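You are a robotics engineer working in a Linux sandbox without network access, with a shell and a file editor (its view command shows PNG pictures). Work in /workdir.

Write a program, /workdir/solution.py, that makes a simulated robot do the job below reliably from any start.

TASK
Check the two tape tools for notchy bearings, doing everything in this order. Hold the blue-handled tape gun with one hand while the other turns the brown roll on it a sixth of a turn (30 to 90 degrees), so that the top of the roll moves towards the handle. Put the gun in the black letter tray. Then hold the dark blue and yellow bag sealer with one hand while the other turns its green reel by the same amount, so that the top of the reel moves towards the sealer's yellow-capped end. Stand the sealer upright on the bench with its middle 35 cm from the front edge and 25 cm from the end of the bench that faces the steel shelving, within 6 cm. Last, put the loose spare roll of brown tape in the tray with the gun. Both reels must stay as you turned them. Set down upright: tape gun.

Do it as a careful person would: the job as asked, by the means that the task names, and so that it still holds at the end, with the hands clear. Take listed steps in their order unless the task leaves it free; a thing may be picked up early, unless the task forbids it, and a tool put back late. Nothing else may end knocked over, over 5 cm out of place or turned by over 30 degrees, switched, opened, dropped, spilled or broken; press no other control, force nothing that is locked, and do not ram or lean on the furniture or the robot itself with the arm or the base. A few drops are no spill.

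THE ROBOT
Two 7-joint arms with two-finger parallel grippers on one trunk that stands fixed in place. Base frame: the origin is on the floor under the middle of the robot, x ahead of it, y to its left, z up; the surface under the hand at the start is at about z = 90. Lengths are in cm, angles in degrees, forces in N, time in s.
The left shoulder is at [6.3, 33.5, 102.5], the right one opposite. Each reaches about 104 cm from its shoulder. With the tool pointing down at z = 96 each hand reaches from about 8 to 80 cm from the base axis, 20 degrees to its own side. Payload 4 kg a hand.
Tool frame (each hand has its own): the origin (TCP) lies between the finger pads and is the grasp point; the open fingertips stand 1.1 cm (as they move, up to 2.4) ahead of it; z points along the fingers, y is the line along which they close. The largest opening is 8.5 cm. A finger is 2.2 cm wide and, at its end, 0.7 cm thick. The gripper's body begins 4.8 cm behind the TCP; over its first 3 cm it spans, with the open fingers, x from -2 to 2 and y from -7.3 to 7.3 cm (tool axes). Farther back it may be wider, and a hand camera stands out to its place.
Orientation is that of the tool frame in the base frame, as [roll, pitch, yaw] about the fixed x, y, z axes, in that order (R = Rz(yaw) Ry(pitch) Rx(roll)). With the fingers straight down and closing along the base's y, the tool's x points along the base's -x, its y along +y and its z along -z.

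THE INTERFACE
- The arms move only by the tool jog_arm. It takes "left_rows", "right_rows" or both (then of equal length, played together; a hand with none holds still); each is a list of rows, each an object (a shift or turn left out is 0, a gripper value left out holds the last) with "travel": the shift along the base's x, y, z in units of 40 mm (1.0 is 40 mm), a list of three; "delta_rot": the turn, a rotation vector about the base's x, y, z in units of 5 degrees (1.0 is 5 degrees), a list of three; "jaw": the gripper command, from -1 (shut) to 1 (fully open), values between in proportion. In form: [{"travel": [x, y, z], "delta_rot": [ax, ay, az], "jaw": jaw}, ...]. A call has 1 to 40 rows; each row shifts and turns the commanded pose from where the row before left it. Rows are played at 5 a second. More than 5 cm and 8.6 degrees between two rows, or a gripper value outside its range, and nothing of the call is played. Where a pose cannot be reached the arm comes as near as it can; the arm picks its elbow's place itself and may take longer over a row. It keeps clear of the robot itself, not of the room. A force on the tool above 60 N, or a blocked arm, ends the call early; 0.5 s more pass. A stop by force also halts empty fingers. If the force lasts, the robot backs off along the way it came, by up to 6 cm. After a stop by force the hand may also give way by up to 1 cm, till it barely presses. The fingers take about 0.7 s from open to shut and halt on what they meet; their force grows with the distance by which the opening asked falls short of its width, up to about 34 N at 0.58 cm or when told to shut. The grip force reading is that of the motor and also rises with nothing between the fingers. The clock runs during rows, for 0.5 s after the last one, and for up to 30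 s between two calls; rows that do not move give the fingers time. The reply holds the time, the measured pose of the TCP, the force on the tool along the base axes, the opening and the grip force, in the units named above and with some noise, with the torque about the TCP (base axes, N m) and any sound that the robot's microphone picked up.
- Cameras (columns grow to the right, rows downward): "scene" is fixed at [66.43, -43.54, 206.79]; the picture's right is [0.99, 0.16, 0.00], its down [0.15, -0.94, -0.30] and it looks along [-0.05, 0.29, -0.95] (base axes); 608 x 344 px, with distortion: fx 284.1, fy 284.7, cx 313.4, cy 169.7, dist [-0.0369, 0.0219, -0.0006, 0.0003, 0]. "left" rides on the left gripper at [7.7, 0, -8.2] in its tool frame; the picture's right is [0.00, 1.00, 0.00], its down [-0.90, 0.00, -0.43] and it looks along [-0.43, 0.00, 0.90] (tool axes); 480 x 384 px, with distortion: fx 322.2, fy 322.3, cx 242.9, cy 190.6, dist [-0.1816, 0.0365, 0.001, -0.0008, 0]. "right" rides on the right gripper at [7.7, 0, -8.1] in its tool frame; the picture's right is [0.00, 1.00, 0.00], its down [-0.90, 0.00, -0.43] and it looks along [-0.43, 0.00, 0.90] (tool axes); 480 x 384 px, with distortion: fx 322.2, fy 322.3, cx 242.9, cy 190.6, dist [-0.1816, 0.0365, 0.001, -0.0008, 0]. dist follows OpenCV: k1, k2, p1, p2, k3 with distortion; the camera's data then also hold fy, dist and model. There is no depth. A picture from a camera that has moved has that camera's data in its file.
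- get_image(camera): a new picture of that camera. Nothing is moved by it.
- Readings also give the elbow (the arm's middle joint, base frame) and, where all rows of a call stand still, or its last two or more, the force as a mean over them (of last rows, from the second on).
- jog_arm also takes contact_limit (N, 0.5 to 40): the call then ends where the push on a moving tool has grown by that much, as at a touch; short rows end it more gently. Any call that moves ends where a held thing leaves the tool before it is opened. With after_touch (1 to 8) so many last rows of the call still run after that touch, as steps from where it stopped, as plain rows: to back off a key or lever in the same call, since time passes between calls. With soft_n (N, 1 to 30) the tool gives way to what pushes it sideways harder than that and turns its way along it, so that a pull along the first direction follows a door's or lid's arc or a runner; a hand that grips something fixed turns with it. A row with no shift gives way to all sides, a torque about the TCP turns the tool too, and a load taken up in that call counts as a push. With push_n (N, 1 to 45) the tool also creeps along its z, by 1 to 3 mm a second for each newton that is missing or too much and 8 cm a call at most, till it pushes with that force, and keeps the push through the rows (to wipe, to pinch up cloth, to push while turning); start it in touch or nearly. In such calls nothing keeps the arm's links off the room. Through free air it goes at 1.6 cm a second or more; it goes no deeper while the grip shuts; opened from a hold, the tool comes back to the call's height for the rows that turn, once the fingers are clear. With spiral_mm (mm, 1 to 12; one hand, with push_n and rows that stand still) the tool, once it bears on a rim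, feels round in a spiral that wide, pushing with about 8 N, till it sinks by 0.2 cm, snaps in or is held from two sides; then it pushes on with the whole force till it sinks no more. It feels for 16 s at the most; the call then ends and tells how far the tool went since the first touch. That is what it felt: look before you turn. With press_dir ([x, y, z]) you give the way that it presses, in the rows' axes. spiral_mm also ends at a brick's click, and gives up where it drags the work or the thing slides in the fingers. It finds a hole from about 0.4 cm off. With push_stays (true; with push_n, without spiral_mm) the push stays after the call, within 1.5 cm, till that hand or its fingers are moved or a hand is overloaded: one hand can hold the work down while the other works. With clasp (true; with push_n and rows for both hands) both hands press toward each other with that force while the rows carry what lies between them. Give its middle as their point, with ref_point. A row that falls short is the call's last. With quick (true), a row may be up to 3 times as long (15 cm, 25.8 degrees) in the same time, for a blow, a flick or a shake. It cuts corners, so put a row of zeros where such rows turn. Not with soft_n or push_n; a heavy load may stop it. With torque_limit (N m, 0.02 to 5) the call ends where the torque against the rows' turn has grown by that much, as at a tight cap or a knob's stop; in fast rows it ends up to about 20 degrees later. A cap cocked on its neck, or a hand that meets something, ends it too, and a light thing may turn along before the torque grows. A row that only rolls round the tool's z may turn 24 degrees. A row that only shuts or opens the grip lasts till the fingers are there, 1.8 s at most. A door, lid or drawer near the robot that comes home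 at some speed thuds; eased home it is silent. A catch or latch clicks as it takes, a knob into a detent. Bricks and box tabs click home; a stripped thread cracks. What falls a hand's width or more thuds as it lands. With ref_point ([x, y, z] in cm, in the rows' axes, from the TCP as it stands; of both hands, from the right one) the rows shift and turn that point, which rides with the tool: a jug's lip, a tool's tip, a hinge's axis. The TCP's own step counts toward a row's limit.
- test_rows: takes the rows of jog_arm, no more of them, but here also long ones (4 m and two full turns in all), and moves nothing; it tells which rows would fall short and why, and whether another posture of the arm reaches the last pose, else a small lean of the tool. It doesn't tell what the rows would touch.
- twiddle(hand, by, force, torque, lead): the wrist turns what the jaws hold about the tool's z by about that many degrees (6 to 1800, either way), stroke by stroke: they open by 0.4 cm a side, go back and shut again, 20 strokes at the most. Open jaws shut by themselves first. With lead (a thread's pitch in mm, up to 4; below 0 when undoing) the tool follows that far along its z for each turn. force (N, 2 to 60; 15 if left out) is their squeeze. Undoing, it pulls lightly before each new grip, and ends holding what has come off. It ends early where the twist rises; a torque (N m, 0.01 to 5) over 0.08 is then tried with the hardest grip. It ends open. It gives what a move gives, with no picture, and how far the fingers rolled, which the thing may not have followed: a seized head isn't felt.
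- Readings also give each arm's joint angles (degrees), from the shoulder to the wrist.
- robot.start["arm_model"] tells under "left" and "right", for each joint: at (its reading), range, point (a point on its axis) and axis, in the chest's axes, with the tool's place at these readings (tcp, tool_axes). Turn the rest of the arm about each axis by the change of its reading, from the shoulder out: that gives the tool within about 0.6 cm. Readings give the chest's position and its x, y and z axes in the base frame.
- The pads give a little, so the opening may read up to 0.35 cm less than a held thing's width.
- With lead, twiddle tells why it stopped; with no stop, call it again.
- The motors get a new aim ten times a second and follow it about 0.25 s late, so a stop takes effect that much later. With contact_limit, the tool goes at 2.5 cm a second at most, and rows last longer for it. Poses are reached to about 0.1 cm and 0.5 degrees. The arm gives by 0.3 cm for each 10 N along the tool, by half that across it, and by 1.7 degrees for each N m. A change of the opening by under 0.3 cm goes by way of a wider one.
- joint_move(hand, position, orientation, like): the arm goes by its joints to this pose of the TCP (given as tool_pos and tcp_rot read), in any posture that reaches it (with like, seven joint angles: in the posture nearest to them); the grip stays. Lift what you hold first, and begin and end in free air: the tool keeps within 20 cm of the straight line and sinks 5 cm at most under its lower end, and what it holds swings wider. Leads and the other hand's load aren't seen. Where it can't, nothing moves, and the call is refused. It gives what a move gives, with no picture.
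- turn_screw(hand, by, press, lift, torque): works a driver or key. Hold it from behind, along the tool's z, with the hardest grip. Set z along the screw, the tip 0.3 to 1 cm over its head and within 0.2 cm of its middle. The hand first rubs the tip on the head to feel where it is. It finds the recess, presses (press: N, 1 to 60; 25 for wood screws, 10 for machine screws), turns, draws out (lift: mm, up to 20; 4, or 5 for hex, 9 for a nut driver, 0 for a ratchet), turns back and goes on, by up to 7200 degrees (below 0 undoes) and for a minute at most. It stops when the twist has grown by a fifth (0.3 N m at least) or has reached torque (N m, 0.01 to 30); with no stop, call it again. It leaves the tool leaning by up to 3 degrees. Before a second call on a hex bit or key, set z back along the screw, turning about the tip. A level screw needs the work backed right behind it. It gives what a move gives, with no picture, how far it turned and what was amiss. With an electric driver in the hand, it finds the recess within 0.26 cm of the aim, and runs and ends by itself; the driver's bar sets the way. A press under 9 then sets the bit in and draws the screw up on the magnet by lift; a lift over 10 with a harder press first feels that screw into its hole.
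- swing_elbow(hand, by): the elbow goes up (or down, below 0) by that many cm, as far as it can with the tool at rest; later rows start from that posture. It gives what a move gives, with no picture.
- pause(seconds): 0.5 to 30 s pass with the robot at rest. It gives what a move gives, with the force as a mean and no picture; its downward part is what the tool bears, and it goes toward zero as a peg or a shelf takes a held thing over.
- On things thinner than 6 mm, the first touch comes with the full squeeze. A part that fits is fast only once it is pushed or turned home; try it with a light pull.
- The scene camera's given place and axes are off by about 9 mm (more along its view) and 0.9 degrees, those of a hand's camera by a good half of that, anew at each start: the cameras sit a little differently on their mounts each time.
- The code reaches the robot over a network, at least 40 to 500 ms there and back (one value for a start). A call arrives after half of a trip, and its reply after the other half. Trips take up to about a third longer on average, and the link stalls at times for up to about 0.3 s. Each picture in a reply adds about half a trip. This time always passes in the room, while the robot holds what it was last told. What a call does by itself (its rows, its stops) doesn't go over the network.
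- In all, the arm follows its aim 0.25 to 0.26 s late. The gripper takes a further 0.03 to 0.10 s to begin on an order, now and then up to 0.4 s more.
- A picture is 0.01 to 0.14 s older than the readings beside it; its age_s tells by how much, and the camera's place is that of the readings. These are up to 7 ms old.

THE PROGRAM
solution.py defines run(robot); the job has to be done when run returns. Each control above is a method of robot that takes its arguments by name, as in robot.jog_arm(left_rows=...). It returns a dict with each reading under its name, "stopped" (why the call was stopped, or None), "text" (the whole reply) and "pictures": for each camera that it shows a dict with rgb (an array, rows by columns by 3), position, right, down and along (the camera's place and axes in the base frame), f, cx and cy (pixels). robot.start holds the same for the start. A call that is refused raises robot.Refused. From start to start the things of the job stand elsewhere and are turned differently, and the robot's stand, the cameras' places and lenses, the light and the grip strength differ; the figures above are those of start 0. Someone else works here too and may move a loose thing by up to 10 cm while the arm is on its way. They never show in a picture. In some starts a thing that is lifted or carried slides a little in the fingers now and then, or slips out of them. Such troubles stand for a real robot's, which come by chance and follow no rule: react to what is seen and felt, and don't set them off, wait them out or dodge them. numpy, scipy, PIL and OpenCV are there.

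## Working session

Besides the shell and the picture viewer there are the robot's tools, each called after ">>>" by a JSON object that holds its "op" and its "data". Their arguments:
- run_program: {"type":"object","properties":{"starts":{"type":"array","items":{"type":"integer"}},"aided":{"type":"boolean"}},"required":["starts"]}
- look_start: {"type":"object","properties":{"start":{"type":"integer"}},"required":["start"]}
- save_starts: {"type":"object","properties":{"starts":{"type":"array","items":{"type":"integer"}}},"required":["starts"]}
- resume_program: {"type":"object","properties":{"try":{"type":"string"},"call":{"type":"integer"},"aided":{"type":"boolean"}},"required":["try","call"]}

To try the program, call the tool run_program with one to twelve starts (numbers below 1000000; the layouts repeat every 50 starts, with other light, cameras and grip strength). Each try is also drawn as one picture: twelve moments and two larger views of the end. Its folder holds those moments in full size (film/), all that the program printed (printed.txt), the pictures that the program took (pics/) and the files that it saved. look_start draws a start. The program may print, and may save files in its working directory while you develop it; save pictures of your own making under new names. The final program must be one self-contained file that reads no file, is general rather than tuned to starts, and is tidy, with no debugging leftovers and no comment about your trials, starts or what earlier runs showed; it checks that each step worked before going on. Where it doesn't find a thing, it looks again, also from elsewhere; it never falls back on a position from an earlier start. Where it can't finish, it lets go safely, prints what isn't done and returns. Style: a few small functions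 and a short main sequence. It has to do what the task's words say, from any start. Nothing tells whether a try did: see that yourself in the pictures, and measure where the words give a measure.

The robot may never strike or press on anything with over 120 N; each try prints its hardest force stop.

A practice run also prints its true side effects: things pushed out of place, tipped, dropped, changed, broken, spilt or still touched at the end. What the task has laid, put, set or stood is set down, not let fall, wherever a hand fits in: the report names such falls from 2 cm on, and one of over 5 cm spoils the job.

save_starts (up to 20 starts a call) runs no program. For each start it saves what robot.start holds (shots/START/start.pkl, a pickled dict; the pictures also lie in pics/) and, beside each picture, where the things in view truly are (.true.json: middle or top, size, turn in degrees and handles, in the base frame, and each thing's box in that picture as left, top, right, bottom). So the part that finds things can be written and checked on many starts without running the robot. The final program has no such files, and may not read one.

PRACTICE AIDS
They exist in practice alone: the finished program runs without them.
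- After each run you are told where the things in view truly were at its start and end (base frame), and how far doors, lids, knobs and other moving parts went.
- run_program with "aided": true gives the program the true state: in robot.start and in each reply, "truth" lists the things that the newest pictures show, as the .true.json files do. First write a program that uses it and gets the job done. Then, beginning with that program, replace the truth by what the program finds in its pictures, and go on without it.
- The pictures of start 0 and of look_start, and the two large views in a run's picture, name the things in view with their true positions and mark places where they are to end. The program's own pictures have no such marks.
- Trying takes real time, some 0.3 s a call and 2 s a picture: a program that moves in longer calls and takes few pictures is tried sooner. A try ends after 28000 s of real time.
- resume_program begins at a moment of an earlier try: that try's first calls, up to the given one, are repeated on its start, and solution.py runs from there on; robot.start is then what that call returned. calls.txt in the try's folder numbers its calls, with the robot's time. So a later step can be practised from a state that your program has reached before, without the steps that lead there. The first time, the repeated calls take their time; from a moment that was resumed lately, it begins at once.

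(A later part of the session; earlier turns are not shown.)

```bash
cd /workdir; cat > dev/lib0.py <<'E'
import json, pickle
import numpy as np, cv2
from scipy.spatial.transform import Rotation as Rot

def rot(axis, deg):
    a=np.asarray(axis,float); return Rot.from_rotvec(a/np.linalg.norm(a)*np.radians(deg)).as_matrix()
def unit(v):
    v=np.asarray(v,float); return v/np.linalg.norm(v)
def frame(z,y):
    z=unit(z); y=unit(y-np.dot(y,z)*z); return np.column_stack([np.cross(y,z),y,z])
CAM_P=np.array([7.7,0,-8.2]); CAM_R=np.array([[0,1,0],[-0.9028,0,-0.4301],[-0.4301,0,0.9028]]).T

class Bot:
    def __init__(s,robot):
        s.r=robot; s.last=robot.start; s.n=0; s.truth={}
        s.note(robot.start)
    def note(s,rep):
        if 'left_tool_pos' in rep: s.last=rep
        for t in rep.get('truth',[]) if isinstance(rep.get('truth',[]),list) else rep['truth'].get('things',[]): s.truth[t['name']]=t
        return rep
    def pose(s,h):
        return np.array(s.last[h+'_tool_pos'],float), Rot.from_euler('xyz',s.last[h+'_tcp_rot'],degrees=True).as_matrix()
    def rows(s,p0,R0,p,R,step=4.0,turn=8.0,jaw=None):
        d=np.asarray(p)-p0; w=np.degrees(Rot.from_matrix(R@R0.T).as_rotvec())
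        n=max(1,int(np.ceil(max(np.linalg.norm(d)/step,np.linalg.norm(w)/turn))))
        row={'travel':(d/n/4).tolist(),'delta_rot':(w/n/5).tolist()}
        if jaw is not None: row['jaw']=jaw
        return [dict(row) for _ in range(n)]
    def move(s,h,p,R=None,step=4.0,turn=8.0,jaw=None,**kw):
        p0,R0=s.pose(h)
        rows=s.rows(p0,R0,p,R0 if R is None else R,step,turn,jaw)
        for i in range(0,len(rows),40):
            rep=s.note(s.r.jog_arm(**{h+'_rows':rows[i:i+40]},**kw))
            if rep['stopped']: print('stopped',rep['stopped']); break
        return rep
    def jaw(s,h,j):
        return s.note(s.r.jog_arm(**{h+'_rows':[{'jaw':j}]}))
    def jmove(s,h,p,R,like=None):
        kw={} if like is None else {'like':list(map(float,like))}
        return s.note(s.r.joint_move(hand=h,position=list(map(float,p)),orientation=Rot.from_matrix(R).as_euler('xyz',degrees=True).tolist(),**kw))
    def snap(s,cam,tag=''):
        rep=s.note(s.r.get_image(camera=cam)); pic=rep['pictures'][cam]
        pickle.dump({'pic':pic,'truth':dict(s.truth),'last':{k:v for k,v in s.last.items() if k!='pictures'}},open(f'v{s.n:03d}_{cam}_{tag}.pkl','wb')); s.n+=1
        return pic

def view_pose(target,az,el,dist):
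    """camera looks at target, heading az, el degrees below the horizon"""
    a,e=np.radians([az,el]); along=np.array([np.cos(a)*np.cos(e),np.sin(a)*np.cos(e),-np.sin(e)])
    right=np.array([np.sin(a),-np.cos(a),0]); down=np.cross(along,right)
    Rc=np.column_stack([right,down,along]); R=Rc@CAM_R.T
    U,_,V=np.linalg.svd(R); R=U@V
    return np.asarray(target)-dist*along-R@CAM_P,R
E
cat > dev/e1.py <<'E'
def run(robot):
    b=Bot(robot)
    print(type(robot.start.get('truth')), str(robot.start.get('truth'))[:300])
    p,R=b.pose('right')
    rep=b.move('right',p+[0,-10,8]); print(rep['text']); print(list(rep.keys()), list(rep['pictures'].keys()))
    p,R=b.pose('left')
    rep=b.move('left',p+[0,20,8])
    g=np.array(b.truth['tape gun']['centre'])
    for az,el in [(0,115),(0,90),(0,60),(45,60),(90,60),(135,60),(180,60)]:
        p,R=view_pose(g,az,el,30)
        p0,R0=b.pose('right')
        t=robot.test_rows(right_rows=b.rows(p0,R0,p,R,100,180)); print(az,el,p.round(1),t['text'],{k:v for k,v in t.items() if k not in('text',)})
        try:
            rep=b.jmove('right',p,R); print(rep['right_joint angles'],rep['time_s'])
            b.snap('right',f'gun_{az}_{el}')
        except robot.Refused as e: print('refused',e)
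        break
E
cat dev/lib0.py dev/e1.py > solution.py
```

```text
(no output)
```

>>> {"op": "run_program", "data": {"starts": [0], "aided": true}}

```text
start 0: the program ran to its end; ended at 6 s after 4 calls; force stops 0; side effects: none; picture: runs/004_start0/film.png
truly, at the start (base frame, cm): tape gun middle [58.2, -10.5, 97.5], turned -2.0 degrees; tape gun reel middle [58.1, -2.2, 100.2], turned to 0.0 degrees (shut 0.0, open 360.0); card tray top [82.0, 2.0, 90.4], turned -90.0 degrees; bag neck sealer middle [48.9, 30.1, 97.7], turned 108.0 degrees; sealer tape reel middle [40.3, 27.2, 99.5], turned to -0.0 degrees (shut 0.0, open 360.0); packing bench end top [78.5, -33.5, 90.0], turned -90.0 degrees; parcel tape roll middle [42.4, -15.6, 92.4], turned -178.0 degrees; returns card tray middle [82.0, 2.0, 93.2], turned -90.0 degrees
truly, at the end (base frame, cm): tape gun middle [58.2, -10.5, 97.5], turned -2.0 degrees; tape gun reel middle [58.1, -2.2, 100.2], turned to 0.0 degrees (shut 0.0, open 360.0); card tray top [82.0, 2.0, 90.4], turned -90.0 degrees; bag neck sealer middle [48.9, 30.1, 97.7], turned 108.0 degrees; sealer tape reel middle [40.3, 27.2, 99.5], turned to -0.0 degrees (shut 0.0, open 360.0); packing bench end top [78.5, -33.5, 90.0], turned -90.0 degrees; parcel tape roll middle [42.4, -15.6, 92.4], turned -178.0 degrees; returns card tray middle [82.0, 2.0, 93.2], turned -90.0 degrees
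truly, parts that move: tape gun reel turns from 0 (shut) to 360 (open) degrees: 0 at the start, 0 to 0 on the way, 0 at the end; sealer tape reel turns from 0 (shut) to 360 (open) degrees: -0 at the start, -0 to -0 on the way, -0 at the end
-0.2]
right_ft_torque: [-0.03, 0.01, 0.03]
right_gripper_width: 8.53
right_finger_force: 0.1
right_joint angles: [2.2, 0.9, -15.1, 70.4, 0.0, 108.5, 162.7]
right_elbow: [6.65, -33.27, 144.91]
right joints allow a turn about the tool's z of: [330.0, -10.0]
chest position: [0.0, 0.01, 102.49]
chest axes: [[1.0, 0.0, 0.0], [0.0, 1.0, 0.0], [0.0, 0.0, 1.0]]
['stopped', 'text', 'time_s', 'left_tool_pos', 'left_tcp_rot', 'left_force', 'left_ft_torque', 'left_gripper_width', 'left_finger_force', 'left_joint angles', 'left_elbow', 'right_tool_pos', 'right_tcp_rot', 'right_force', 'right_ft_torque', 'right_gripper_width', 'right_finger_force', 'right_joint angles', 'right_elbow', "right joints allow a turn about the tool's z of", 'chest position', 'chest axes', 'truth', 'pictures'] []
0 115 [ 63.2 -10.5 116.4] right hand would fall short: row 1 (row 1: joint 6, 7 at its end (1 is at the shoulder); short by 23.2 cm and 129.0 degrees; no clear posture reaches the last pose from here; it does with the tool turned by [21.0, -21.0, 0.0] degrees about the base axes) {'stopped': None, 'right hand would fall short': 'row 1 (row 1: joint 6, 7 at its end (1 is at the shoulder); short by 23.2 cm and 129.0 degrees; no clear posture reaches the last pose from here; it does with the tool turned by [21.0, -21.0, 0.0] degrees about the base axes)', 'truth': [{'name': 'tape gun', 'centre': [58.2, -10.5, 97.5], 'size': [6.5, 23.4, 15.1], 'yaw': -2.0, 'tilt': 0, 'foot_top_z': [90.0, 105.1]}, {'name': 'tape gun reel', 'centre': [58.1, -2.2, 100.2], 'moves': 'turns',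 'axis': [1.0, -0.03, 0.0], 'pivot': [58.1, -2.2, 100.2], 'now': 0.0, 'shut_open': [0.0, 360.0]}, {'name': 'card tray', 'top': [82.0, 2.0, 90.4], 'size': [24.0, 33.0], 'yaw': -90.0}, {'name': 'bag neck sealer', 'centre': [48.9, 30.1, 97.7], 'size': [7.7, 22.8, 15.4], 'yaw': 108.0, 'tilt': 0, 'foot_top_z': [90.0, 105.3]}, {'name': 'sealer tape reel', 'centre': [40.3, 27.2, 99.5], 'moves': 'turns', 'axis': [-0.32, 0.95, 0.0], 'pivot': [40.3, 27.2, 99.5], 'now': -0.0, 'shut_open': [0.0, 360.0]}, {'name': 'packing bench end', 'top': [78.5, -33.5, 90.0], 'size': [41.0, 24.0], 'yaw': -90.0}, {'name': 'parcel tape roll', 'centre': [42.4, -15.6, 92.4], 'size': [10.8, 10.8, 4.8], 'yaw': -178.0, 'tilt': 0, 'foot_top_z': [90.0, 94.8]}, {'name': 'returns card tray', 'centre': [82.0, 2.0, 93.2], 'size': [25.5, 34.5, 6.5], 'yaw': -90.0, 'tilt': 0, 'foot_top_z': [90.0, 96.5]}], 'pictures': {}}
refused it found no way there; nothing moved
```

```bash
cd /workdir; cat >> dev/lib0.py <<'E'

class Arm:
    def __init__(s,start,h):
        m=start['arm_model'][h]; c=np.array(start['chest position'])
        s.at=np.array(m['at']); s.lim=np.array(m['range']); s.pt=np.array(m['point'])+c; s.ax=np.array(m['axis'])
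        s.ax/=np.linalg.norm(s.ax,axis=1)[:,None]
        s.tcp=np.array(m['tcp'])+c; s.R=np.array(m['tool_axes']).T
    def fk(s,q):
        Rs=Rot.from_rotvec(s.ax*np.radians(q-s.at)[:,None]).as_matrix()
        R=np.eye(3); t=np.zeros(3); P=np.zeros((7,3)); A=np.zeros((7,3))
        for i in range(7):
            P[i]=R@s.pt[i]+t; A[i]=R@s.ax[i]
            t=t+R@(s.pt[i]-Rs[i]@s.pt[i]); R=R@Rs[i]
        return R@s.tcp+t,R@s.R,P,A
    def ik(s,p,R,q,it=60,margin=3):
        q=np.array(q,float)
        for _ in range(it):
            pc,Rc,P,A=s.fk(q)
            e=np.r_[p-pc,20*Rot.from_matrix(R@Rc.T).as_rotvec()]
            if np.linalg.norm(e)<0.02: break
            J=np.vstack([np.cross(A,pc-P).T,20*A.T])
            dq=np.degrees(J.T@np.linalg.solve(J@J.T+4*np.eye(6),e))
            dq*=min(1,25/np.abs(dq).max())
            q=np.clip(q+dq,s.lim[:,0]+margin,s.lim[:,1]-margin)
        return q,np.linalg.norm(e)
E
cat > dev/e1.py <<'E'
def best_view(arm,q0,g,az,el,dist):
    best=None
    p,R=view_pose(g,az,el,dist); cam=p+R@CAM_P; along=unit(g-cam)
    for roll in range(0,360,30):
        Rr=rot(along,roll)@R; pr=cam-Rr@CAM_P
        if pr[2]<101: continue
        for q7 in (-120,0,120):
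            q,e=arm.ik(pr,Rr,[0,20,0,70,0,80,q7],margin=8)
            if e<0.1:
                P=arm.fk(q)[2]
                if P[5,2]<104: continue
                c=abs(q[5])/117+abs(q[4])/175+abs(q[6]-q0[6])/600+min(roll,360-roll)/400
                if best is None or c<best[0]: best=(c,pr,Rr,q,roll)
    return best
def survey(b,robot,h,g,views,tag):
    arm=Arm(robot.start,h)
    for az,el,dist in views:
        v=best_view(arm,b.last[h+'_joint angles'],g,az,el,dist)
        if v is None: print('none',az,el); continue
        _,p,R,q,roll=v
        try:
            p0,R0=b.pose(h)
            if p0[2]<120: b.move(h,[p0[0],p0[1],120])
            b.jmove(h,[p[0],p[1],max(p[2],120)],R,q)
            rep=b.move(h,p,R)
            print(az,el,roll,q.round(),np.round(rep[h+'_joint angles']))
            b.snap(h,f'{tag}_{az}_{el}')
        except robot.Refused as e: print('refused',az,el,e)
    p0,R0=b.pose(h)
    if p0[2]<120: b.move(h,[p0[0],p0[1],120])
def run(robot):
    b=Bot(robot)
    p,R=b.pose('left')
    rep=b.move('left',p+[0,30,8])
    g=np.array(b.truth['tape gun']['centre']); y=b.truth['tape gun']['yaw']
    survey(b,robot,'right',g,[(y+a,e,d) for a,e,d in [(0,90,27),(0,60,26),(0,35,26),(45,45,26),(90,45,28),(135,50,26),(180,65,26),(180,45,26),(-45,50,26),(-90,55,28)]],'gun')
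    b.jmove('right',[35,-50,122],Rot.from_euler('xyz',[180,0,90],degrees=True).as_matrix())
    g=np.array(b.truth['bag neck sealer']['centre']); y=b.truth['bag neck sealer']['yaw']
    survey(b,robot,'left',g,[(y+a,e,d) for a,e,d in [(0,90,27),(0,60,26),(0,35,26),(45,45,26),(90,55,28),(135,50,26),(180,60,26),(180,35,26),(-135,45,26),(-90,45,28),(-45,45,26)]],'sealer')
E
cat dev/lib0.py dev/e1.py > solution.py
```

```text
(no output)
```

>>> {"op": "run_program", "data": {"starts": [3], "aided": true}}

```text
start 3: the program ran to its end; ended at 133 s after 67 calls; force stops 0; side effects: none; picture: runs/005_start3/film.png
truly, at the start (base frame, cm): tape gun middle [55.1, -22.1, 97.5], turned -7.0 degrees; tape gun reel middle [55.8, -13.9, 100.2], turned to 0.0 degrees (shut 0.0, open 360.0); card tray top [82.0, 2.0, 90.4], turned -90.0 degrees; bag neck sealer middle [60.5, 31.6, 97.7], turned 120.0 degrees; sealer tape reel middle [52.6, 27.1, 99.5], turned to -0.0 degrees (shut 0.0, open 360.0); packing bench end top [78.5, -33.5, 90.0], turned -90.0 degrees; parcel tape roll middle [49.1, 5.8, 92.4], turned 105.0 degrees; returns card tray middle [82.0, 2.0, 93.2], turned -90.0 degrees; tape gun roller middle [55.9, -16.3, 91.7], turned to -0.0 degrees (shut 0.0, open 360.0)
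truly, at the end (base frame, cm): tape gun middle [55.1, -22.1, 97.5], turned -7.0 degrees; tape gun reel middle [55.8, -13.9, 100.2], turned to 0.0 degrees (shut 0.0, open 360.0); card tray top [82.0, 2.0, 90.4], turned -90.0 degrees; bag neck sealer middle [60.5, 31.6, 97.7], turned 120.0 degrees; sealer tape reel middle [52.6, 27.1, 99.5], turned to -0.0 degrees (shut 0.0, open 360.0); packing bench end top [78.5, -33.5, 90.0], turned -90.0 degrees; parcel tape roll middle [49.1, 5.8, 92.4], turned 105.0 degrees; returns card tray middle [82.0, 2.0, 93.2], turned -90.0 degrees; sealer tape arm middle [64.9, 34.2, 97.2], turned to -0.0 degrees (shut 0.0, open 20.0)
truly, parts that move: tape gun reel turns from 0 (shut) to 360 (open) degrees: 0 at the start, 0 to 0 on the way, 0 at the end; sealer tape reel turns from 0 (shut) to 360 (open) degrees: -0 at the start, -0 to -0 on the way, -0 at the end; tape gun roller turns from 0 (shut) to 360 (open) degrees: -0 at the start, -0 to -0 on the way, -0 at the end; sealer tape arm turns from 0 (shut) to 20 (open) degrees: -0 at the start, -0 to -0 on the way, -0 at the end
-7.0 90 330 [-11.   4. -19.  91.  -5.  60.  16.] [ 5.  4. -2. 91. -7. 61. 18.]
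-7.0 60 330 [ -3. -17. -19. 135.  15.   9.  -5.] [ -6. -18. -21. 135.   7.   8.   3.]
-7.0 35 240 [ 40. -19.  28. 132.  -3.  20. 116.] [ 40. -19.  27. 132.  -4.  20. 117.]
38.0 45 90 [-17. -19. -24. 134. -13.  13. -61.] [-12. -18. -21. 134.  -4.  12. -71.]
83.0 45 150 [-21.  12.  -9.  86. -23.  73. -54.] [-12.  11.   3.  86. -25.  74. -52.]
128.0 50 120 [-29.  33. -24.  63. -21.  89.   9.] [-36.  36. -41.  63. -11.  87.   2.]
173.0 65 150 [-10.  34. -29.  49.   3.  98.   7.] [ -5.  33. -15.  49.  -5.  98.  12.]
none 173.0 45
refused -52.0 50 it found no way there; nothing moved
-97.0 55 240 [45. 24.  8. 69. 27. 86. -9.] [ 45.  24.   7.  69.  28.  86. -10.]
120.0 90 120 [ 1.  9. -1. 85.  1. 61. -2.] [ 5.  9.  4. 85.  0. 61. -2.]
120.0 60 120 [ 34.  32.  22.  57.  15.  88. -10.] [42. 34. 40. 58.  5. 87. -3.]
none 120.0 35
none 165.0 45
none 210.0 55
255.0 50 240 [-37.  30. -18.  67. -25.  82.   1.] [-41.  31. -26.  67. -21.  80.  -1.]
300.0 60 270 [-18.   1.  -1. 107. -30.  43.  -3.] [-17.   1.   1. 107. -31.  43.  -2.]
300.0 35 330 [ 87. -99.  66. 114.  50.  47.  10.] [ 82. -69.  98. 114. -18.  34.  75.]
-15.0 45 120 [-71.  22. -59.  93. -18.  61. 167.] [-72.  23. -61.  93. -17.  61. 166.]
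30.0 45 90 [-11. -13. -15. 129. -11.  14.  75.] [ -1. -13.  -7. 129.   0.  14.  64.]
75.0 45 120 [36. 14.  5. 93. 38. 63.  8.] [43. 14. 14. 93. 36. 62. 10.]
```

```bash
cd /workdir; ls runs/005_start3 runs/005_start3/pics | head -60; cat > dev/mont.py <<'E'
import sys,glob,pickle,numpy as np,cv2
def mont(ims,cols,out,scale=1.0):
    ims=[cv2.resize(i,None,fx=scale,fy=scale,interpolation=cv2.INTER_CUBIC if scale>1 else cv2.INTER_AREA) if scale!=1 else i for i in ims]
    h=max(i.shape[0] for i in ims); w=max(i.shape[1] for i in ims); rows=(len(ims)+cols-1)//cols
    W=np.zeros((h*rows,w*cols,3),np.uint8)
    for k,i in enumerate(ims): W[(k//cols)*h:(k//cols)*h+i.shape[0],(k%cols)*w:(k%cols)*w+i.shape[1]]=i
    cv2.imwrite(out,W[...,::-1])
if __name__=='__main__':
    ims=[]
    for f in sorted(glob.glob(sys.argv[1])):
        im=pickle.load(open(f,'rb'))['pic']['rgb'].copy(); cv2.putText(im,f.split('/')[-1][:-4],(3,14),0,0.5,(255,0,0),1); ims.append(im)
    mont(ims,int(sys.argv[2]),'dev/out.png',float(sys.argv[3]) if len(sys.argv)>3 else 1)
E
python3 dev/mont.py 'runs/005_start3/*gun*.pkl' 4
```

```text
runs/005_start3:
calls.txt
film
film.png
pics
printed.txt
solution.py
v000_right_gun_-7.0_90.pkl
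v001_right_gun_-7.0_60.pkl
v002_right_gun_-7.0_35.pkl
v003_right_gun_38.0_45.pkl
v004_right_gun_83.0_45.pkl
v005_right_gun_128.0_50.pkl
v006_right_gun_173.0_65.pkl
v007_right_gun_-97.0_55.pkl
v008_left_sealer_120.0_90.pkl
v009_left_sealer_120.0_60.pkl
v010_left_sealer_255.0_50.pkl
v011_left_sealer_300.0_60.pkl
v012_left_sealer_300.0_35.pkl
v013_left_sealer_-15.0_45.pkl
v014_left_sealer_30.0_45.pkl
v015_left_sealer_75.0_45.pkl

runs/005_start3/pics:
000_left.json
000_left.png
000_right.json
000_right.png
000_scene.json
000_scene.png
005_right.json
005_right.png
010_right.json
010_right.png
015_right.json
015_right.png
020_right.json
020_right.png
025_right.json
025_right.png
030_right.json
030_right.png
035_right.json
035_right.png
041_right.json
041_right.png
048_left.json
048_left.png
053_left.json
053_left.png
058_left.json
058_left.png
063_left.json
063_left.png
068_left.json
068_left.png
073_left.json
073_left.png
078_left.json
```

View /workdir/dev/out.png

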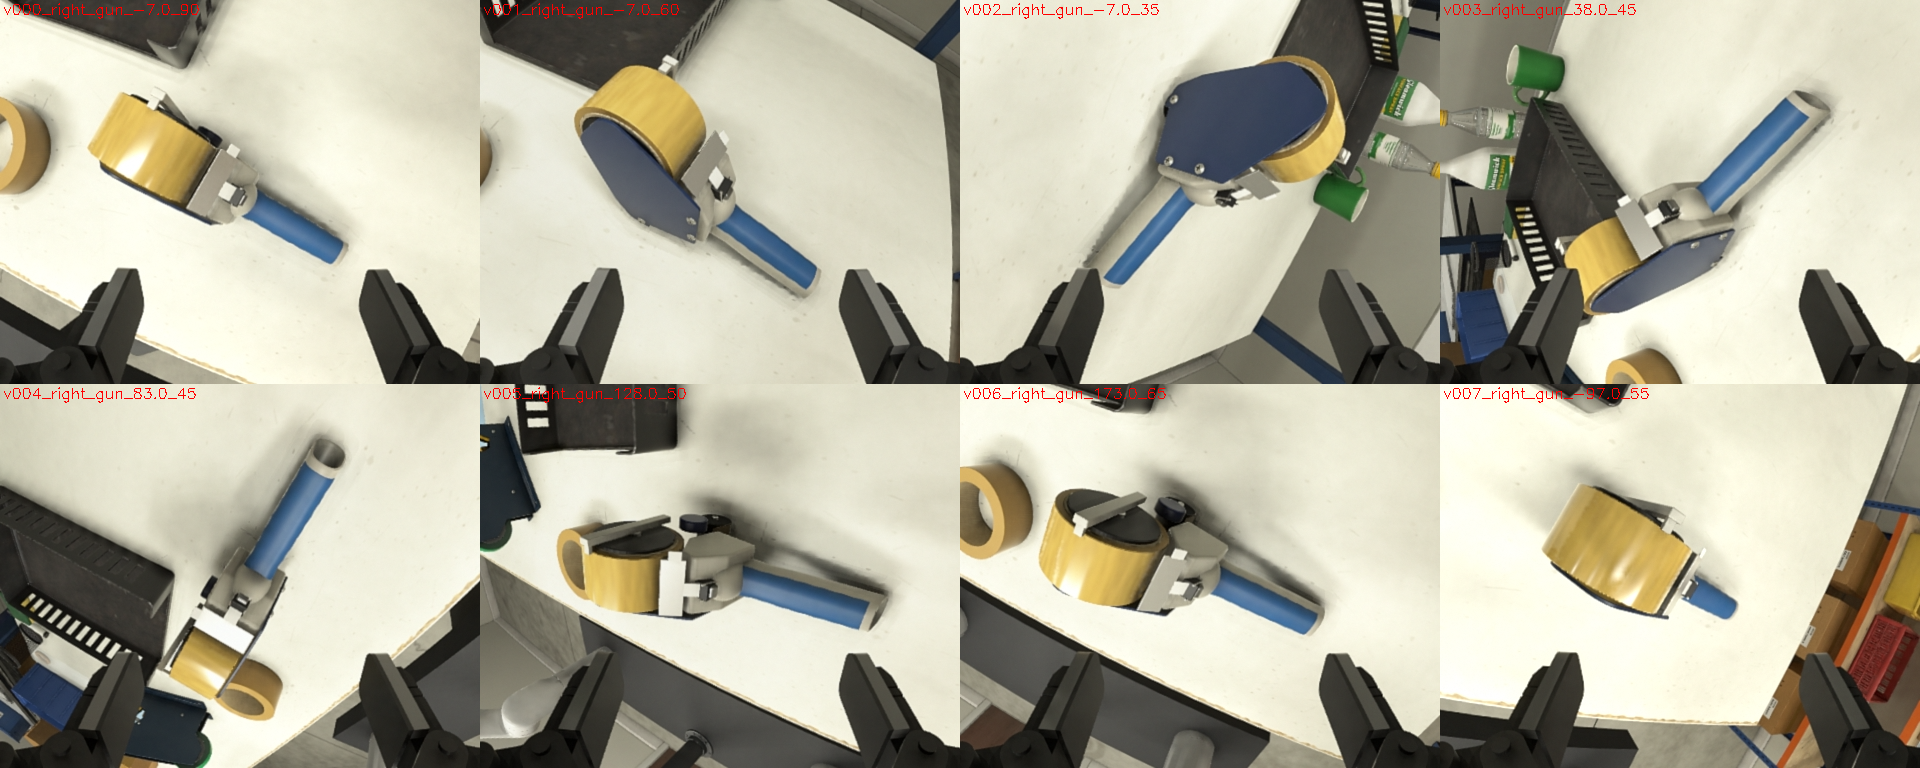

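```bash
cd /workdir; python3 dev/mont.py 'runs/005_start3/*sealer*.pkl' 4
```

```text
(no output)
```

View /workdir/dev/out.png

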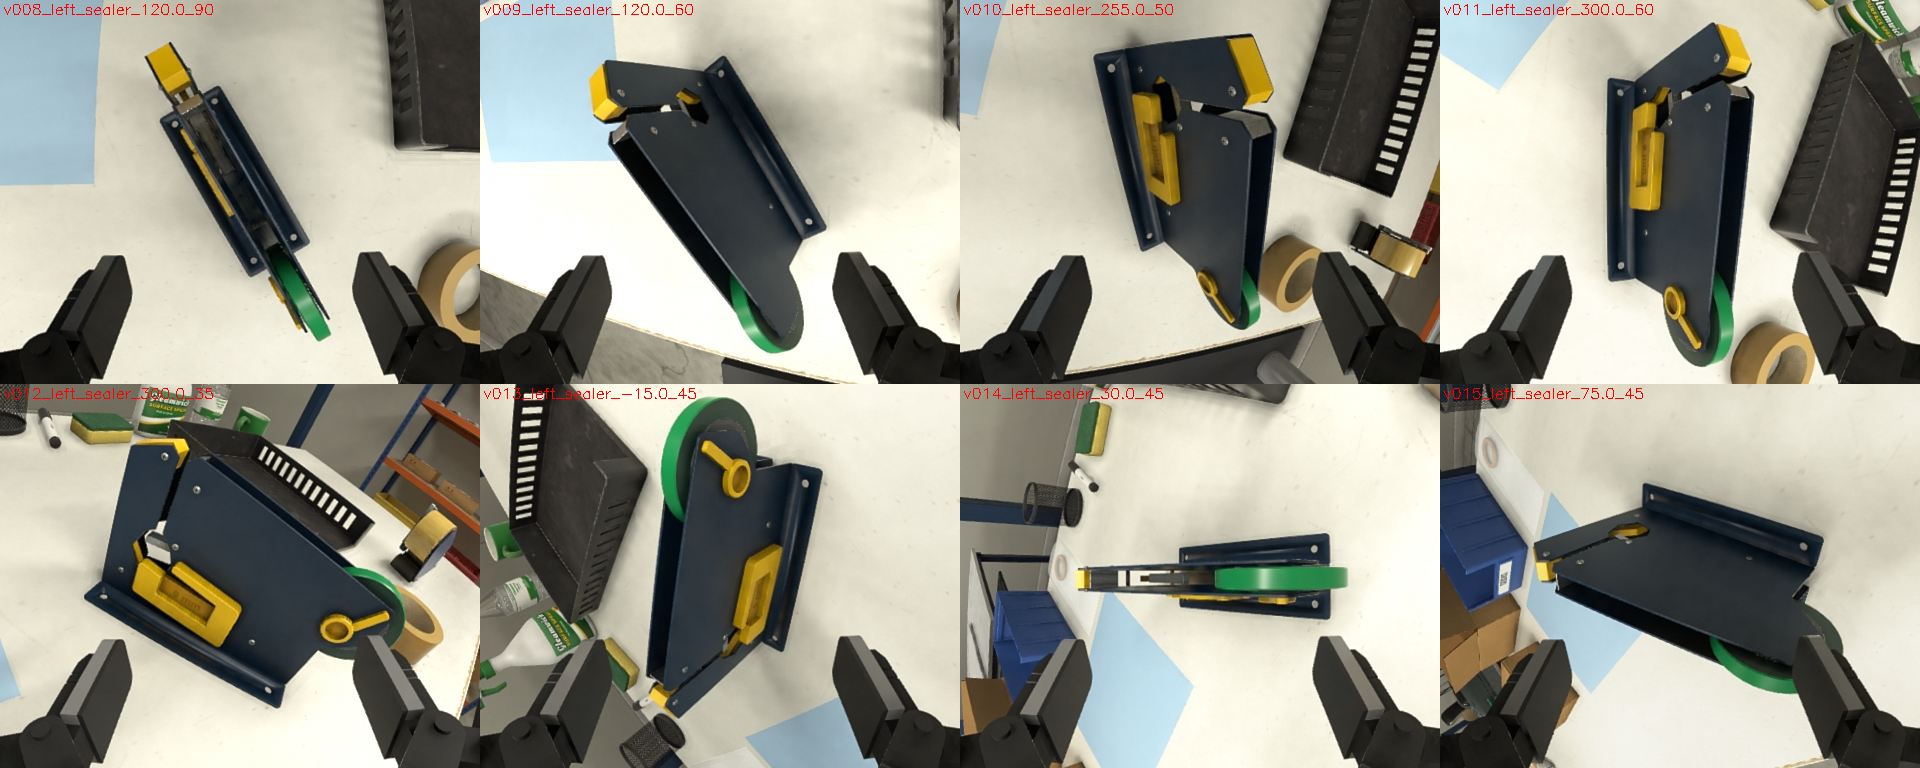

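```bash
cd /workdir; cat > dev/cal.py <<'E'
import sys,glob,pickle,numpy as np,cv2
from scipy.spatial.transform import Rotation as Rot
from scipy.optimize import least_squares
def load(pat): return [pickle.load(open(f,'rb')) for f in sorted(glob.glob(pat))]
def K(p): return np.array([[p['f'],0,p['cx']],[0,p['fy'],p['cy']],[0,0,1]])
def campose(p,d=np.zeros(6)):
    R=np.column_stack([p['right'],p['down'],p['along']]); U,_,V=np.linalg.svd(R); R=U@V
    return p['position']+R@d[:3], R@Rot.from_rotvec(np.radians(d[3:])).as_matrix()
def rays(p,uv):
    n=cv2.undistortPointsIter(np.asarray(uv,float).reshape(-1,1,2),K(p),np.asarray(p['dist'],float),None,None,(3,30,1e-8)).reshape(-1,2)
    n=np.c_[n,np.ones(len(n))]; return n/np.linalg.norm(n,axis=1)[:,None]
def proj(p,X,d=np.zeros(6)):
    c,R=campose(p,d); Y=(X-c)@R; x=Y[...,0]/Y[...,2]; y=Y[...,1]/Y[...,2]; k1,k2,p1,p2,k3=p['dist']; r=x*x+y*y; g=1+k1*r+k2*r*r
    return np.stack([p['f']*(x*g+2*p1*x*y+p2*(r+2*x*x))+p['cx'],p['fy']*(y*g+p1*(r+2*y*y)+2*p2*x*y)+p['cy']],-1)
def calibrate(V,verbose=True):
    sift=cv2.SIFT_create(contrastThreshold=0.012); F=[]
    for v in V:
        g=cv2.cvtColor(v['pic']['rgb'],cv2.COLOR_RGB2GRAY); m=np.full(g.shape,255,np.uint8); m[250:,:175]=0; m[250:,320:]=0
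        k,de=sift.detectAndCompute(g,m); F.append((rays(v['pic'],[q.pt for q in k]),de))
    M=[]
    for i in range(len(V)):
        for j in range(i):
            mm=[a for a,b in cv2.BFMatcher().knnMatch(F[i][1],F[j][1],k=2) if a.distance<0.75*b.distance]
            if mm: M.append((i,j,F[i][0][[a.queryIdx for a in mm]],F[j][0][[a.trainIdx for a in mm]]))
    def res(d):
        out=[]
        for i,j,a,b in M:
            ci,Ri=campose(V[i]['pic'],d); cj,Rj=campose(V[j]['pic'],d); t=cj-ci; t/=np.linalg.norm(t)
            A=a@Ri.T; B=b@Rj.T; na=np.cross(t,A); nb=np.cross(t,B)
            out.append(322*np.sum(na*B,1)/np.sqrt((na**2).sum(1)+(nb**2).sum(1)))
        return np.r_[np.concatenate(out),d/0.5*0.3]
    d=np.zeros(6)
    for fs in (5,2,1,0.5): d=least_squares(res,d,loss='cauchy',f_scale=fs).x
    r=res(d)
    if verbose: print('cal',d.round(2),len(r),(abs(r)<1).sum(),np.median(abs(r)).round(2))
    return d
if __name__=='__main__':
    for pat in sys.argv[1:]: calibrate(load(pat))
E
python3 dev/cal.py 'runs/005_start3/*gun*.pkl' 'runs/005_start3/*sealer*.pkl'
cat > dev/rect.py <<'E'
from cal import *
from mont import mont
def objframe(t):
    return np.array([t['centre'][0],t['centre'][1],90.0]),Rot.from_euler('z',t['yaw'],degrees=True).as_matrix()
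def rectify(v,d,name,plane,val,lo,hi,s=36):
    o,R=objframe(v['truth'][name])
    a=np.arange(lo[0],hi[0],1/s); b=np.arange(hi[1],lo[1],-1/s); A,B=np.meshgrid(a,b)
    X=np.stack([np.full_like(A,val),A,B],-1) if plane=='x' else np.stack([B,A,np.full_like(A,val)],-1) if plane=='z' else np.stack([A,np.full_like(A,val),B],-1)
    uv=proj(v['pic'],X@R.T+o,d).astype(np.float32)
    im=cv2.remap((255*(v['pic']['rgb']/255.)**0.65).astype(np.uint8),uv[...,0],uv[...,1],cv2.INTER_CUBIC)
    g=im.copy()
    for k in range(int(np.ceil(lo[0])),int(hi[0])+1):
        u=int(round((k-lo[0])*s)); cv2.line(g,(u,0),(u,im.shape[0]),(255,0,0) if k%5==0 else (0,200,255),1)
    for k in range(int(np.ceil(lo[1])),int(hi[1])+1):
        u=int(round((hi[1]-k)*s)); cv2.line(g,(0,u),(im.shape[1],u),(255,0,0) if k%5==0 else (0,200,255),1)
    im=cv2.addWeighted(im,0.65,g,0.35,0)
    for k in range(int(np.ceil(lo[0])),int(hi[0])+1): 
        if k%2==0: cv2.putText(im,str(k),(int((k-lo[0])*s)-6,im.shape[0]-4),0,0.4,(255,0,0),1)
    for k in range(int(np.ceil(lo[1])),int(hi[1])+1):
        if k%2==0: cv2.putText(im,str(k),(2,int((hi[1]-k)*s)+4),0,0.4,(255,0,0),1)
    return im
E
```

```text
cal [-0.31 -0.66  0.65  0.04 -0.08 -0.28] 515 116 28.46
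cal [ 0.06 -0.11 -0.25  0.07  0.21  0.79] 780 160 19.67
```

```bash
cd /workdir/dev; cat > r1.py <<'E'
from rect import *
V=load('../runs/005_start3/*gun*.pkl'); d=calibrate(V)
n='tape gun'
ims=[rectify(V[2],d,n,'x',-2.9,(-13,-1),(14,17)),rectify(V[1],d,n,'x',-2.9,(-13,-1),(14,17)),rectify(V[5],d,n,'x',2.6,(-13,-1),(14,17)),rectify(V[6],d,n,'x',2.6,(-13,-1),(14,17))]
mont(ims,2,'out.png')
E
python3 r1.py
```

```text
cal [-0.31 -0.66  0.65  0.04 -0.08 -0.28] 515 116 28.46
```

View /workdir/dev/out.png

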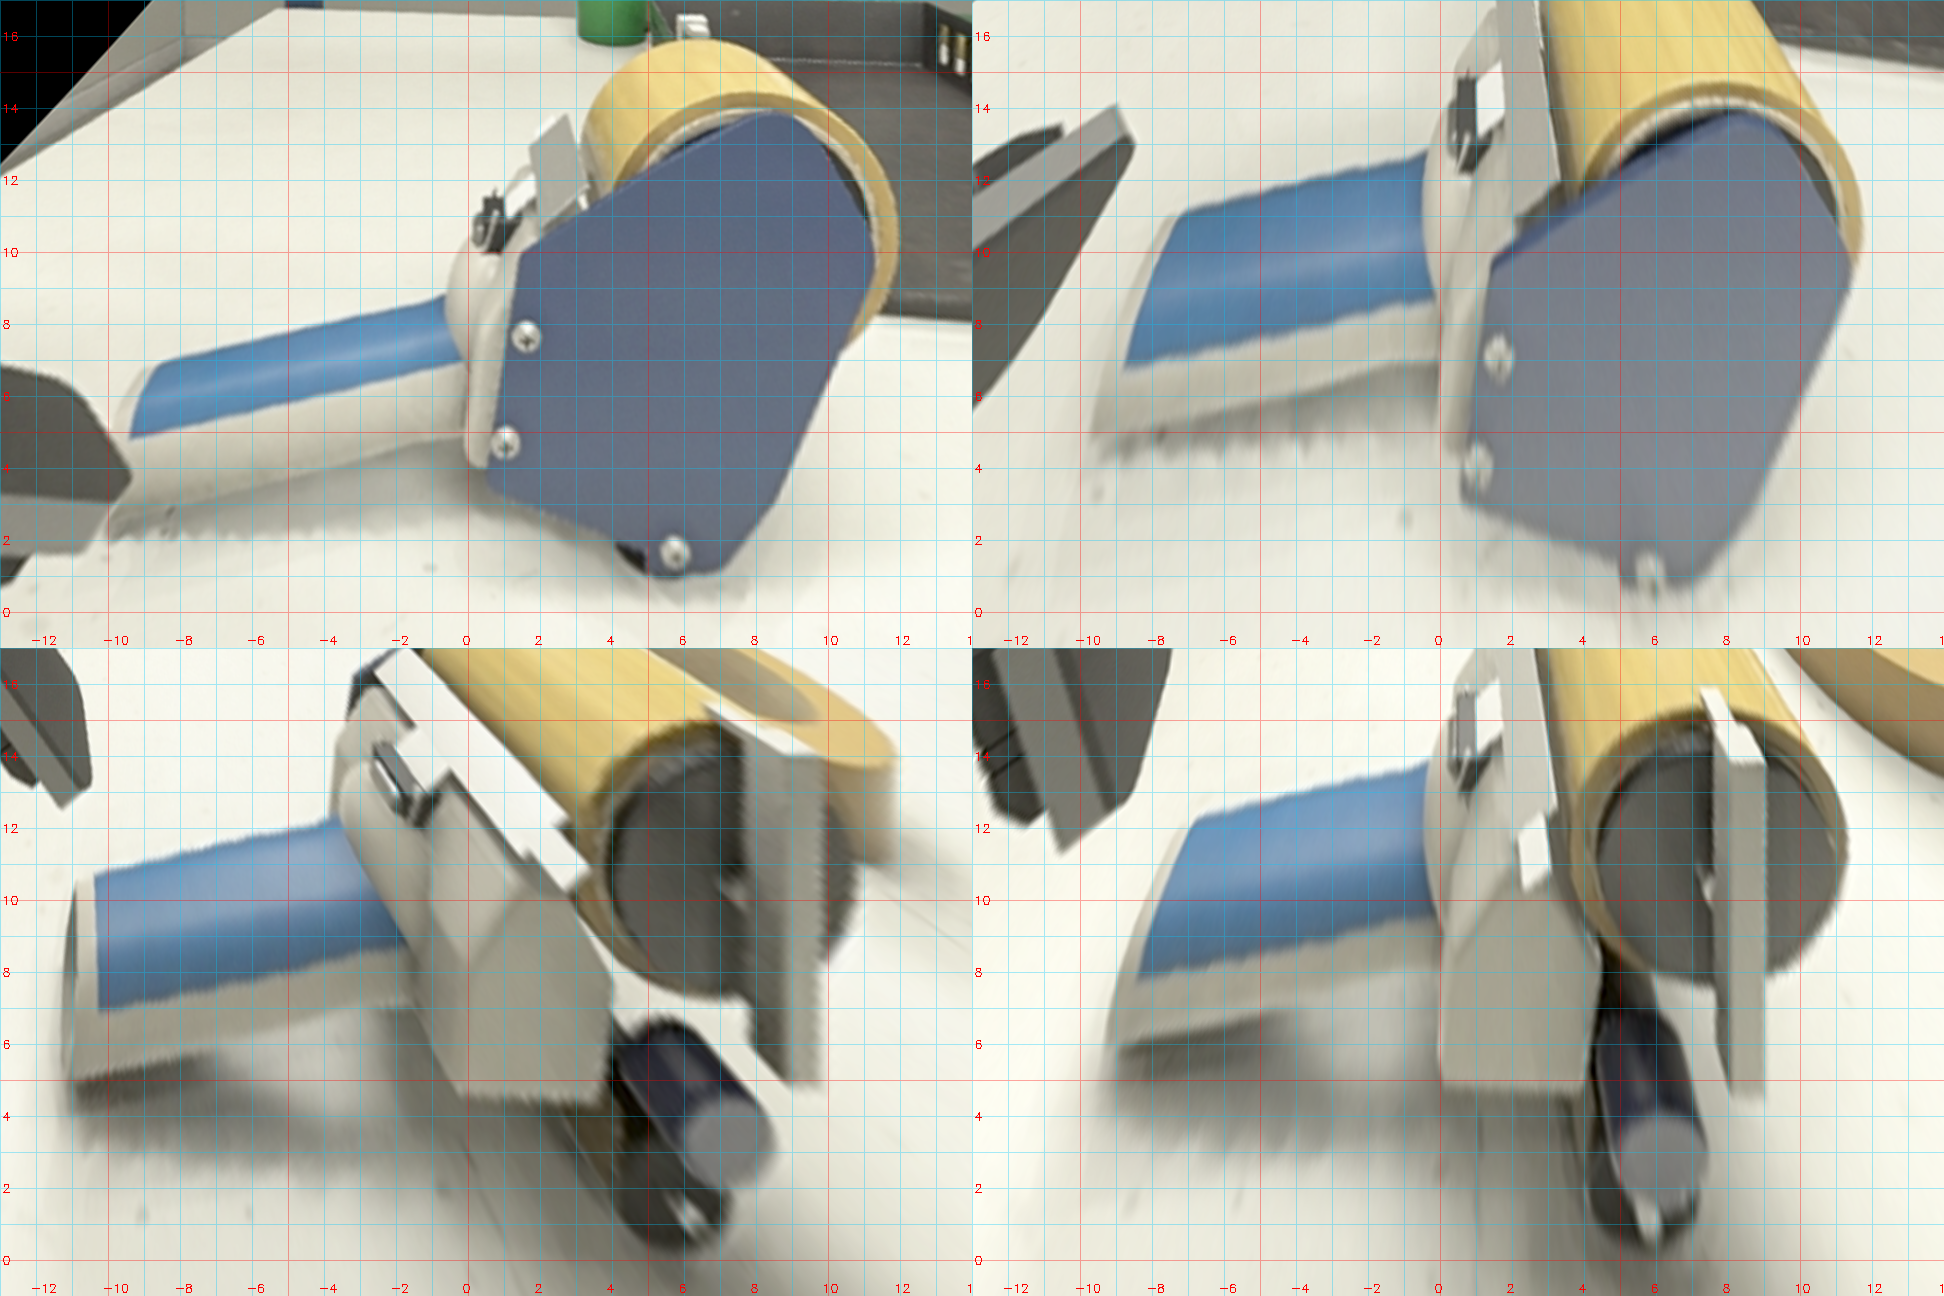

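```bash
cd /workdir/dev; cat > r1.py <<'E'
from rect import *
V=load('../runs/005_start3/*sealer*.pkl'); d=calibrate(V)
n='bag neck sealer'
ims=[rectify(V[4],d,n,'x',1.2,(-13,-1),(14,17),30),rectify(V[7],d,n,'x',-1.2,(-13,-1),(14,17),30),rectify(V[5],d,n,'x',1.2,(-13,-1),(14,17),30),np.vstack([rectify(V[0],d,n,'z',12,(-13,-4.5),(14,4.5),30),rectify(V[0],d,n,'z',0.3,(-13,-4.5),(14,4.5),30)])]
mont(ims,2,'out.png')
E
python3 r1.py
```

```text
cal [ 0.06 -0.11 -0.25  0.07  0.21  0.79] 780 160 19.67
```

View /workdir/dev/out.png

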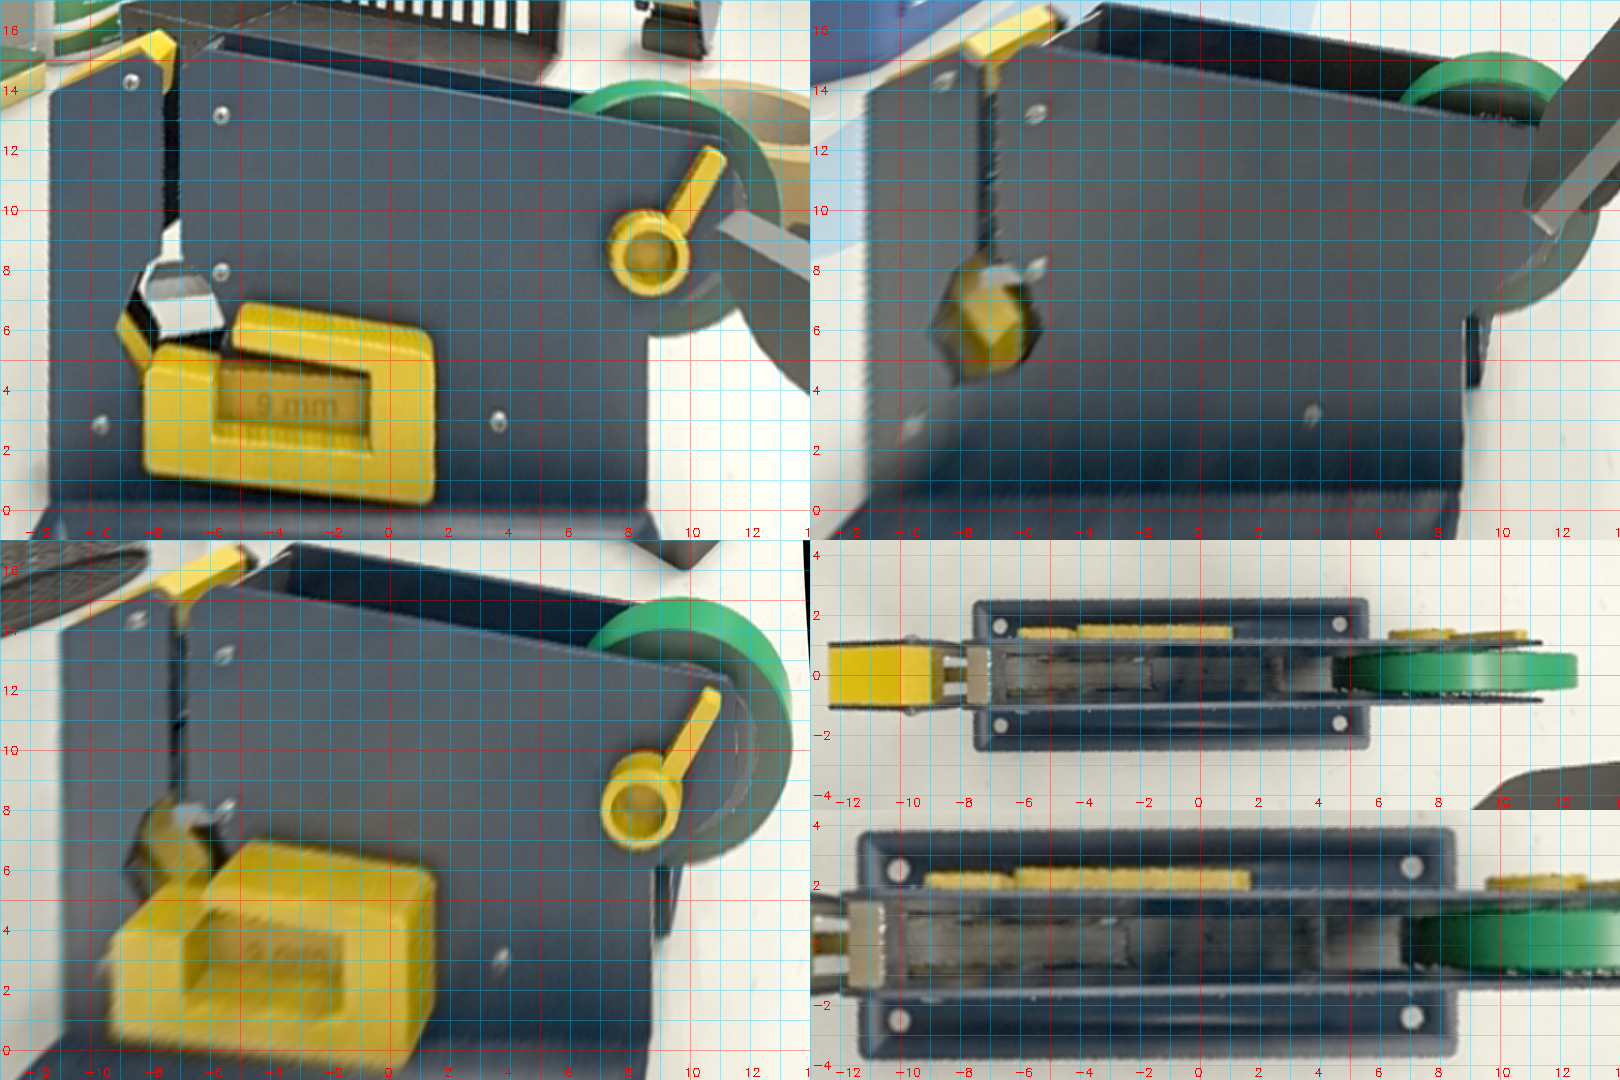

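```bash
cd /workdir; cat >> dev/lib0.py <<'E'

def posture(h,p,R):
    side=1 if h=='left' else -1
    z,x=R[...,2],R[...,0]
    w=p-30.95*z-np.array([6.2,33.5*side,102.5]); d=np.linalg.norm(w,axis=-1); dc=np.clip(d,11,73.4)
    az=np.arctan2(w[...,1],w[...,0])
    q4=np.arccos((dc**2-42.08**2-31.43**2)/(2*42.08*31.43))
    q2=np.arccos(w[...,2]/d)-np.arctan2(31.43*np.sin(q4),42.08+31.43*np.cos(q4))
    f=np.stack([np.cos(az)*np.sin(q2+q4),np.sin(az)*np.sin(q2+q4),np.cos(q2+q4)],-1)
    n=np.stack([-np.sin(az),np.cos(az),0*az],-1); a=np.cross(f,z)
    dot=lambda u,v:(u*v).sum(-1)
    q5=np.arctan2(dot(np.cross(n,a),f),dot(n,a)); q6=np.arccos(np.clip(dot(f,z),-1,1))
    o=np.cross(z,a); q7=np.arctan2(dot(np.cross(o,x),z),dot(o,x))
    return np.degrees(np.stack([-side*az,q2,0*az,q4,side*q5,q6,side*q7],-1)),d
def tframe(t): return np.array([t['centre'][0],t['centre'][1],90.0]),rot([0,0,1],t['yaw'])
def zx(z,x):
    z=unit(z); x=unit(x-np.dot(x,z)*z); return np.column_stack([x,np.cross(z,x),z])
def radial(th): return np.array([0,np.sin(np.radians(th)),np.cos(np.radians(th))])
def show(b,rep,h,tag,name=None):
    print(tag,rep['stopped'],rep[h+'_tool_pos'],'F',rep[h+'_force'],'T',rep[h+'_ft_torque'],'w',rep[h+'_gripper_width'],rep[h+'_finger_force'], *([{k:v for k,v in b.truth[n].items() if k in('centre','yaw','tilt','now')} for n in name] if name else []))
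E
cat > dev/e2.py <<'E'
def go(b,h,p,R):
    q,d=posture(h,p,R); rep=b.jmove(h,p,R,q); print('go',h,q.round(),round(float(d),1),np.round(rep[h+'_joint angles']))
def turn(b,robot,h,o,G,pivot,r,th0,th1,N,F=5):
    c=o+G@pivot
    R=G@zx(-radial((th0+th1)/2),[1,0,0])
    R=min([R,R@rot([0,0,1],180)],key=lambda R:abs(posture(h,c,R)[0][6]))
    b.jaw(h,-1)
    go(b,h,c+G@radial(th0)*(r+7)+[0,0,10],R)
    b.move(h,c+G@radial(th0)*(r+4),R); b.snap(h,'pre')
    rep=b.move(h,c+G@radial(th0)*(r+1),R,step=0.15,contact_limit=F); show(b,rep,h,'touch',N)
    p,_=b.pose(h); rr=np.linalg.norm(p-c); print('rr',rr)
    for th in np.linspace(th0,th1,7)[1:]:
        rep=b.move(h,c+G@radial(th)*rr,R,step=0.3); show(b,rep,h,'th%d'%th,N)
    rep=b.move(h,c+G@radial(th)*(rr+3),R,step=1); show(b,rep,h,'off',N); b.snap(h,'post')
    rep=b.move(h,c+G@radial(th)*(rr+3)+[0,5,12],R)
def run(robot):
    b=Bot(robot); N=['tape gun','tape gun reel']
    o,G=tframe(b.truth['tape gun'])
    R=G@zx(-radial(-30),[0,1,0]); p=o+G@[0,-2.6,4.2]
    go(b,'right',p-8*R[:,2]+[0,0,10],R); b.jaw('right',0.5)
    b.move('right',p-8*R[:,2],R); b.snap('right','pregrasp')
    rep=b.move('right',p,R,step=1,contact_limit=8); show(b,rep,'right','down',N)
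    rep=b.jaw('right',-1); show(b,rep,'right','grip',N); b.snap('right','grasp')
    for az,el in[(-90,30),(-45,30)]:
        pp,RR=view_pose(p+[0,-4,10],az,el,35); go(b,'left',pp,RR); b.snap('left','hand')
    b.move('left',b.pose('left')[0]+[0,5,10])
    turn(b,robot,'left',o,G,np.array([0,8.3,10.2]),4.1,70,10,N)
    rep=b.move('right',p+[0,0,3],R,step=0.5); show(b,rep,'right','lift',N)
    rep=b.note(robot.pause(seconds=2)); show(b,rep,'right','lift',N); b.snap('right','lifted')
    rep=b.move('right',p+[0,0,10],R,step=3); show(b,rep,'right','lift',N)
    rep=b.move('right',p+[-8,-10,10],R,step=4); show(b,rep,'right','lift',N)
    rep=b.note(robot.pause(seconds=5)); show(b,rep,'right','lift',N)
    rep=b.move('right',p+[-8,-10,-1],R,step=0.4,contact_limit=4); show(b,rep,'right','down',N)
    rep=b.jaw('right',0.5); show(b,rep,'right','open',N)
    rep=b.move('right',b.pose('right')[0]-10*R[:,2],R); show(b,rep,'right','away',N); b.snap('right','end')
E
cat dev/lib0.py dev/e2.py > solution.py
```

```text
(no output)
```

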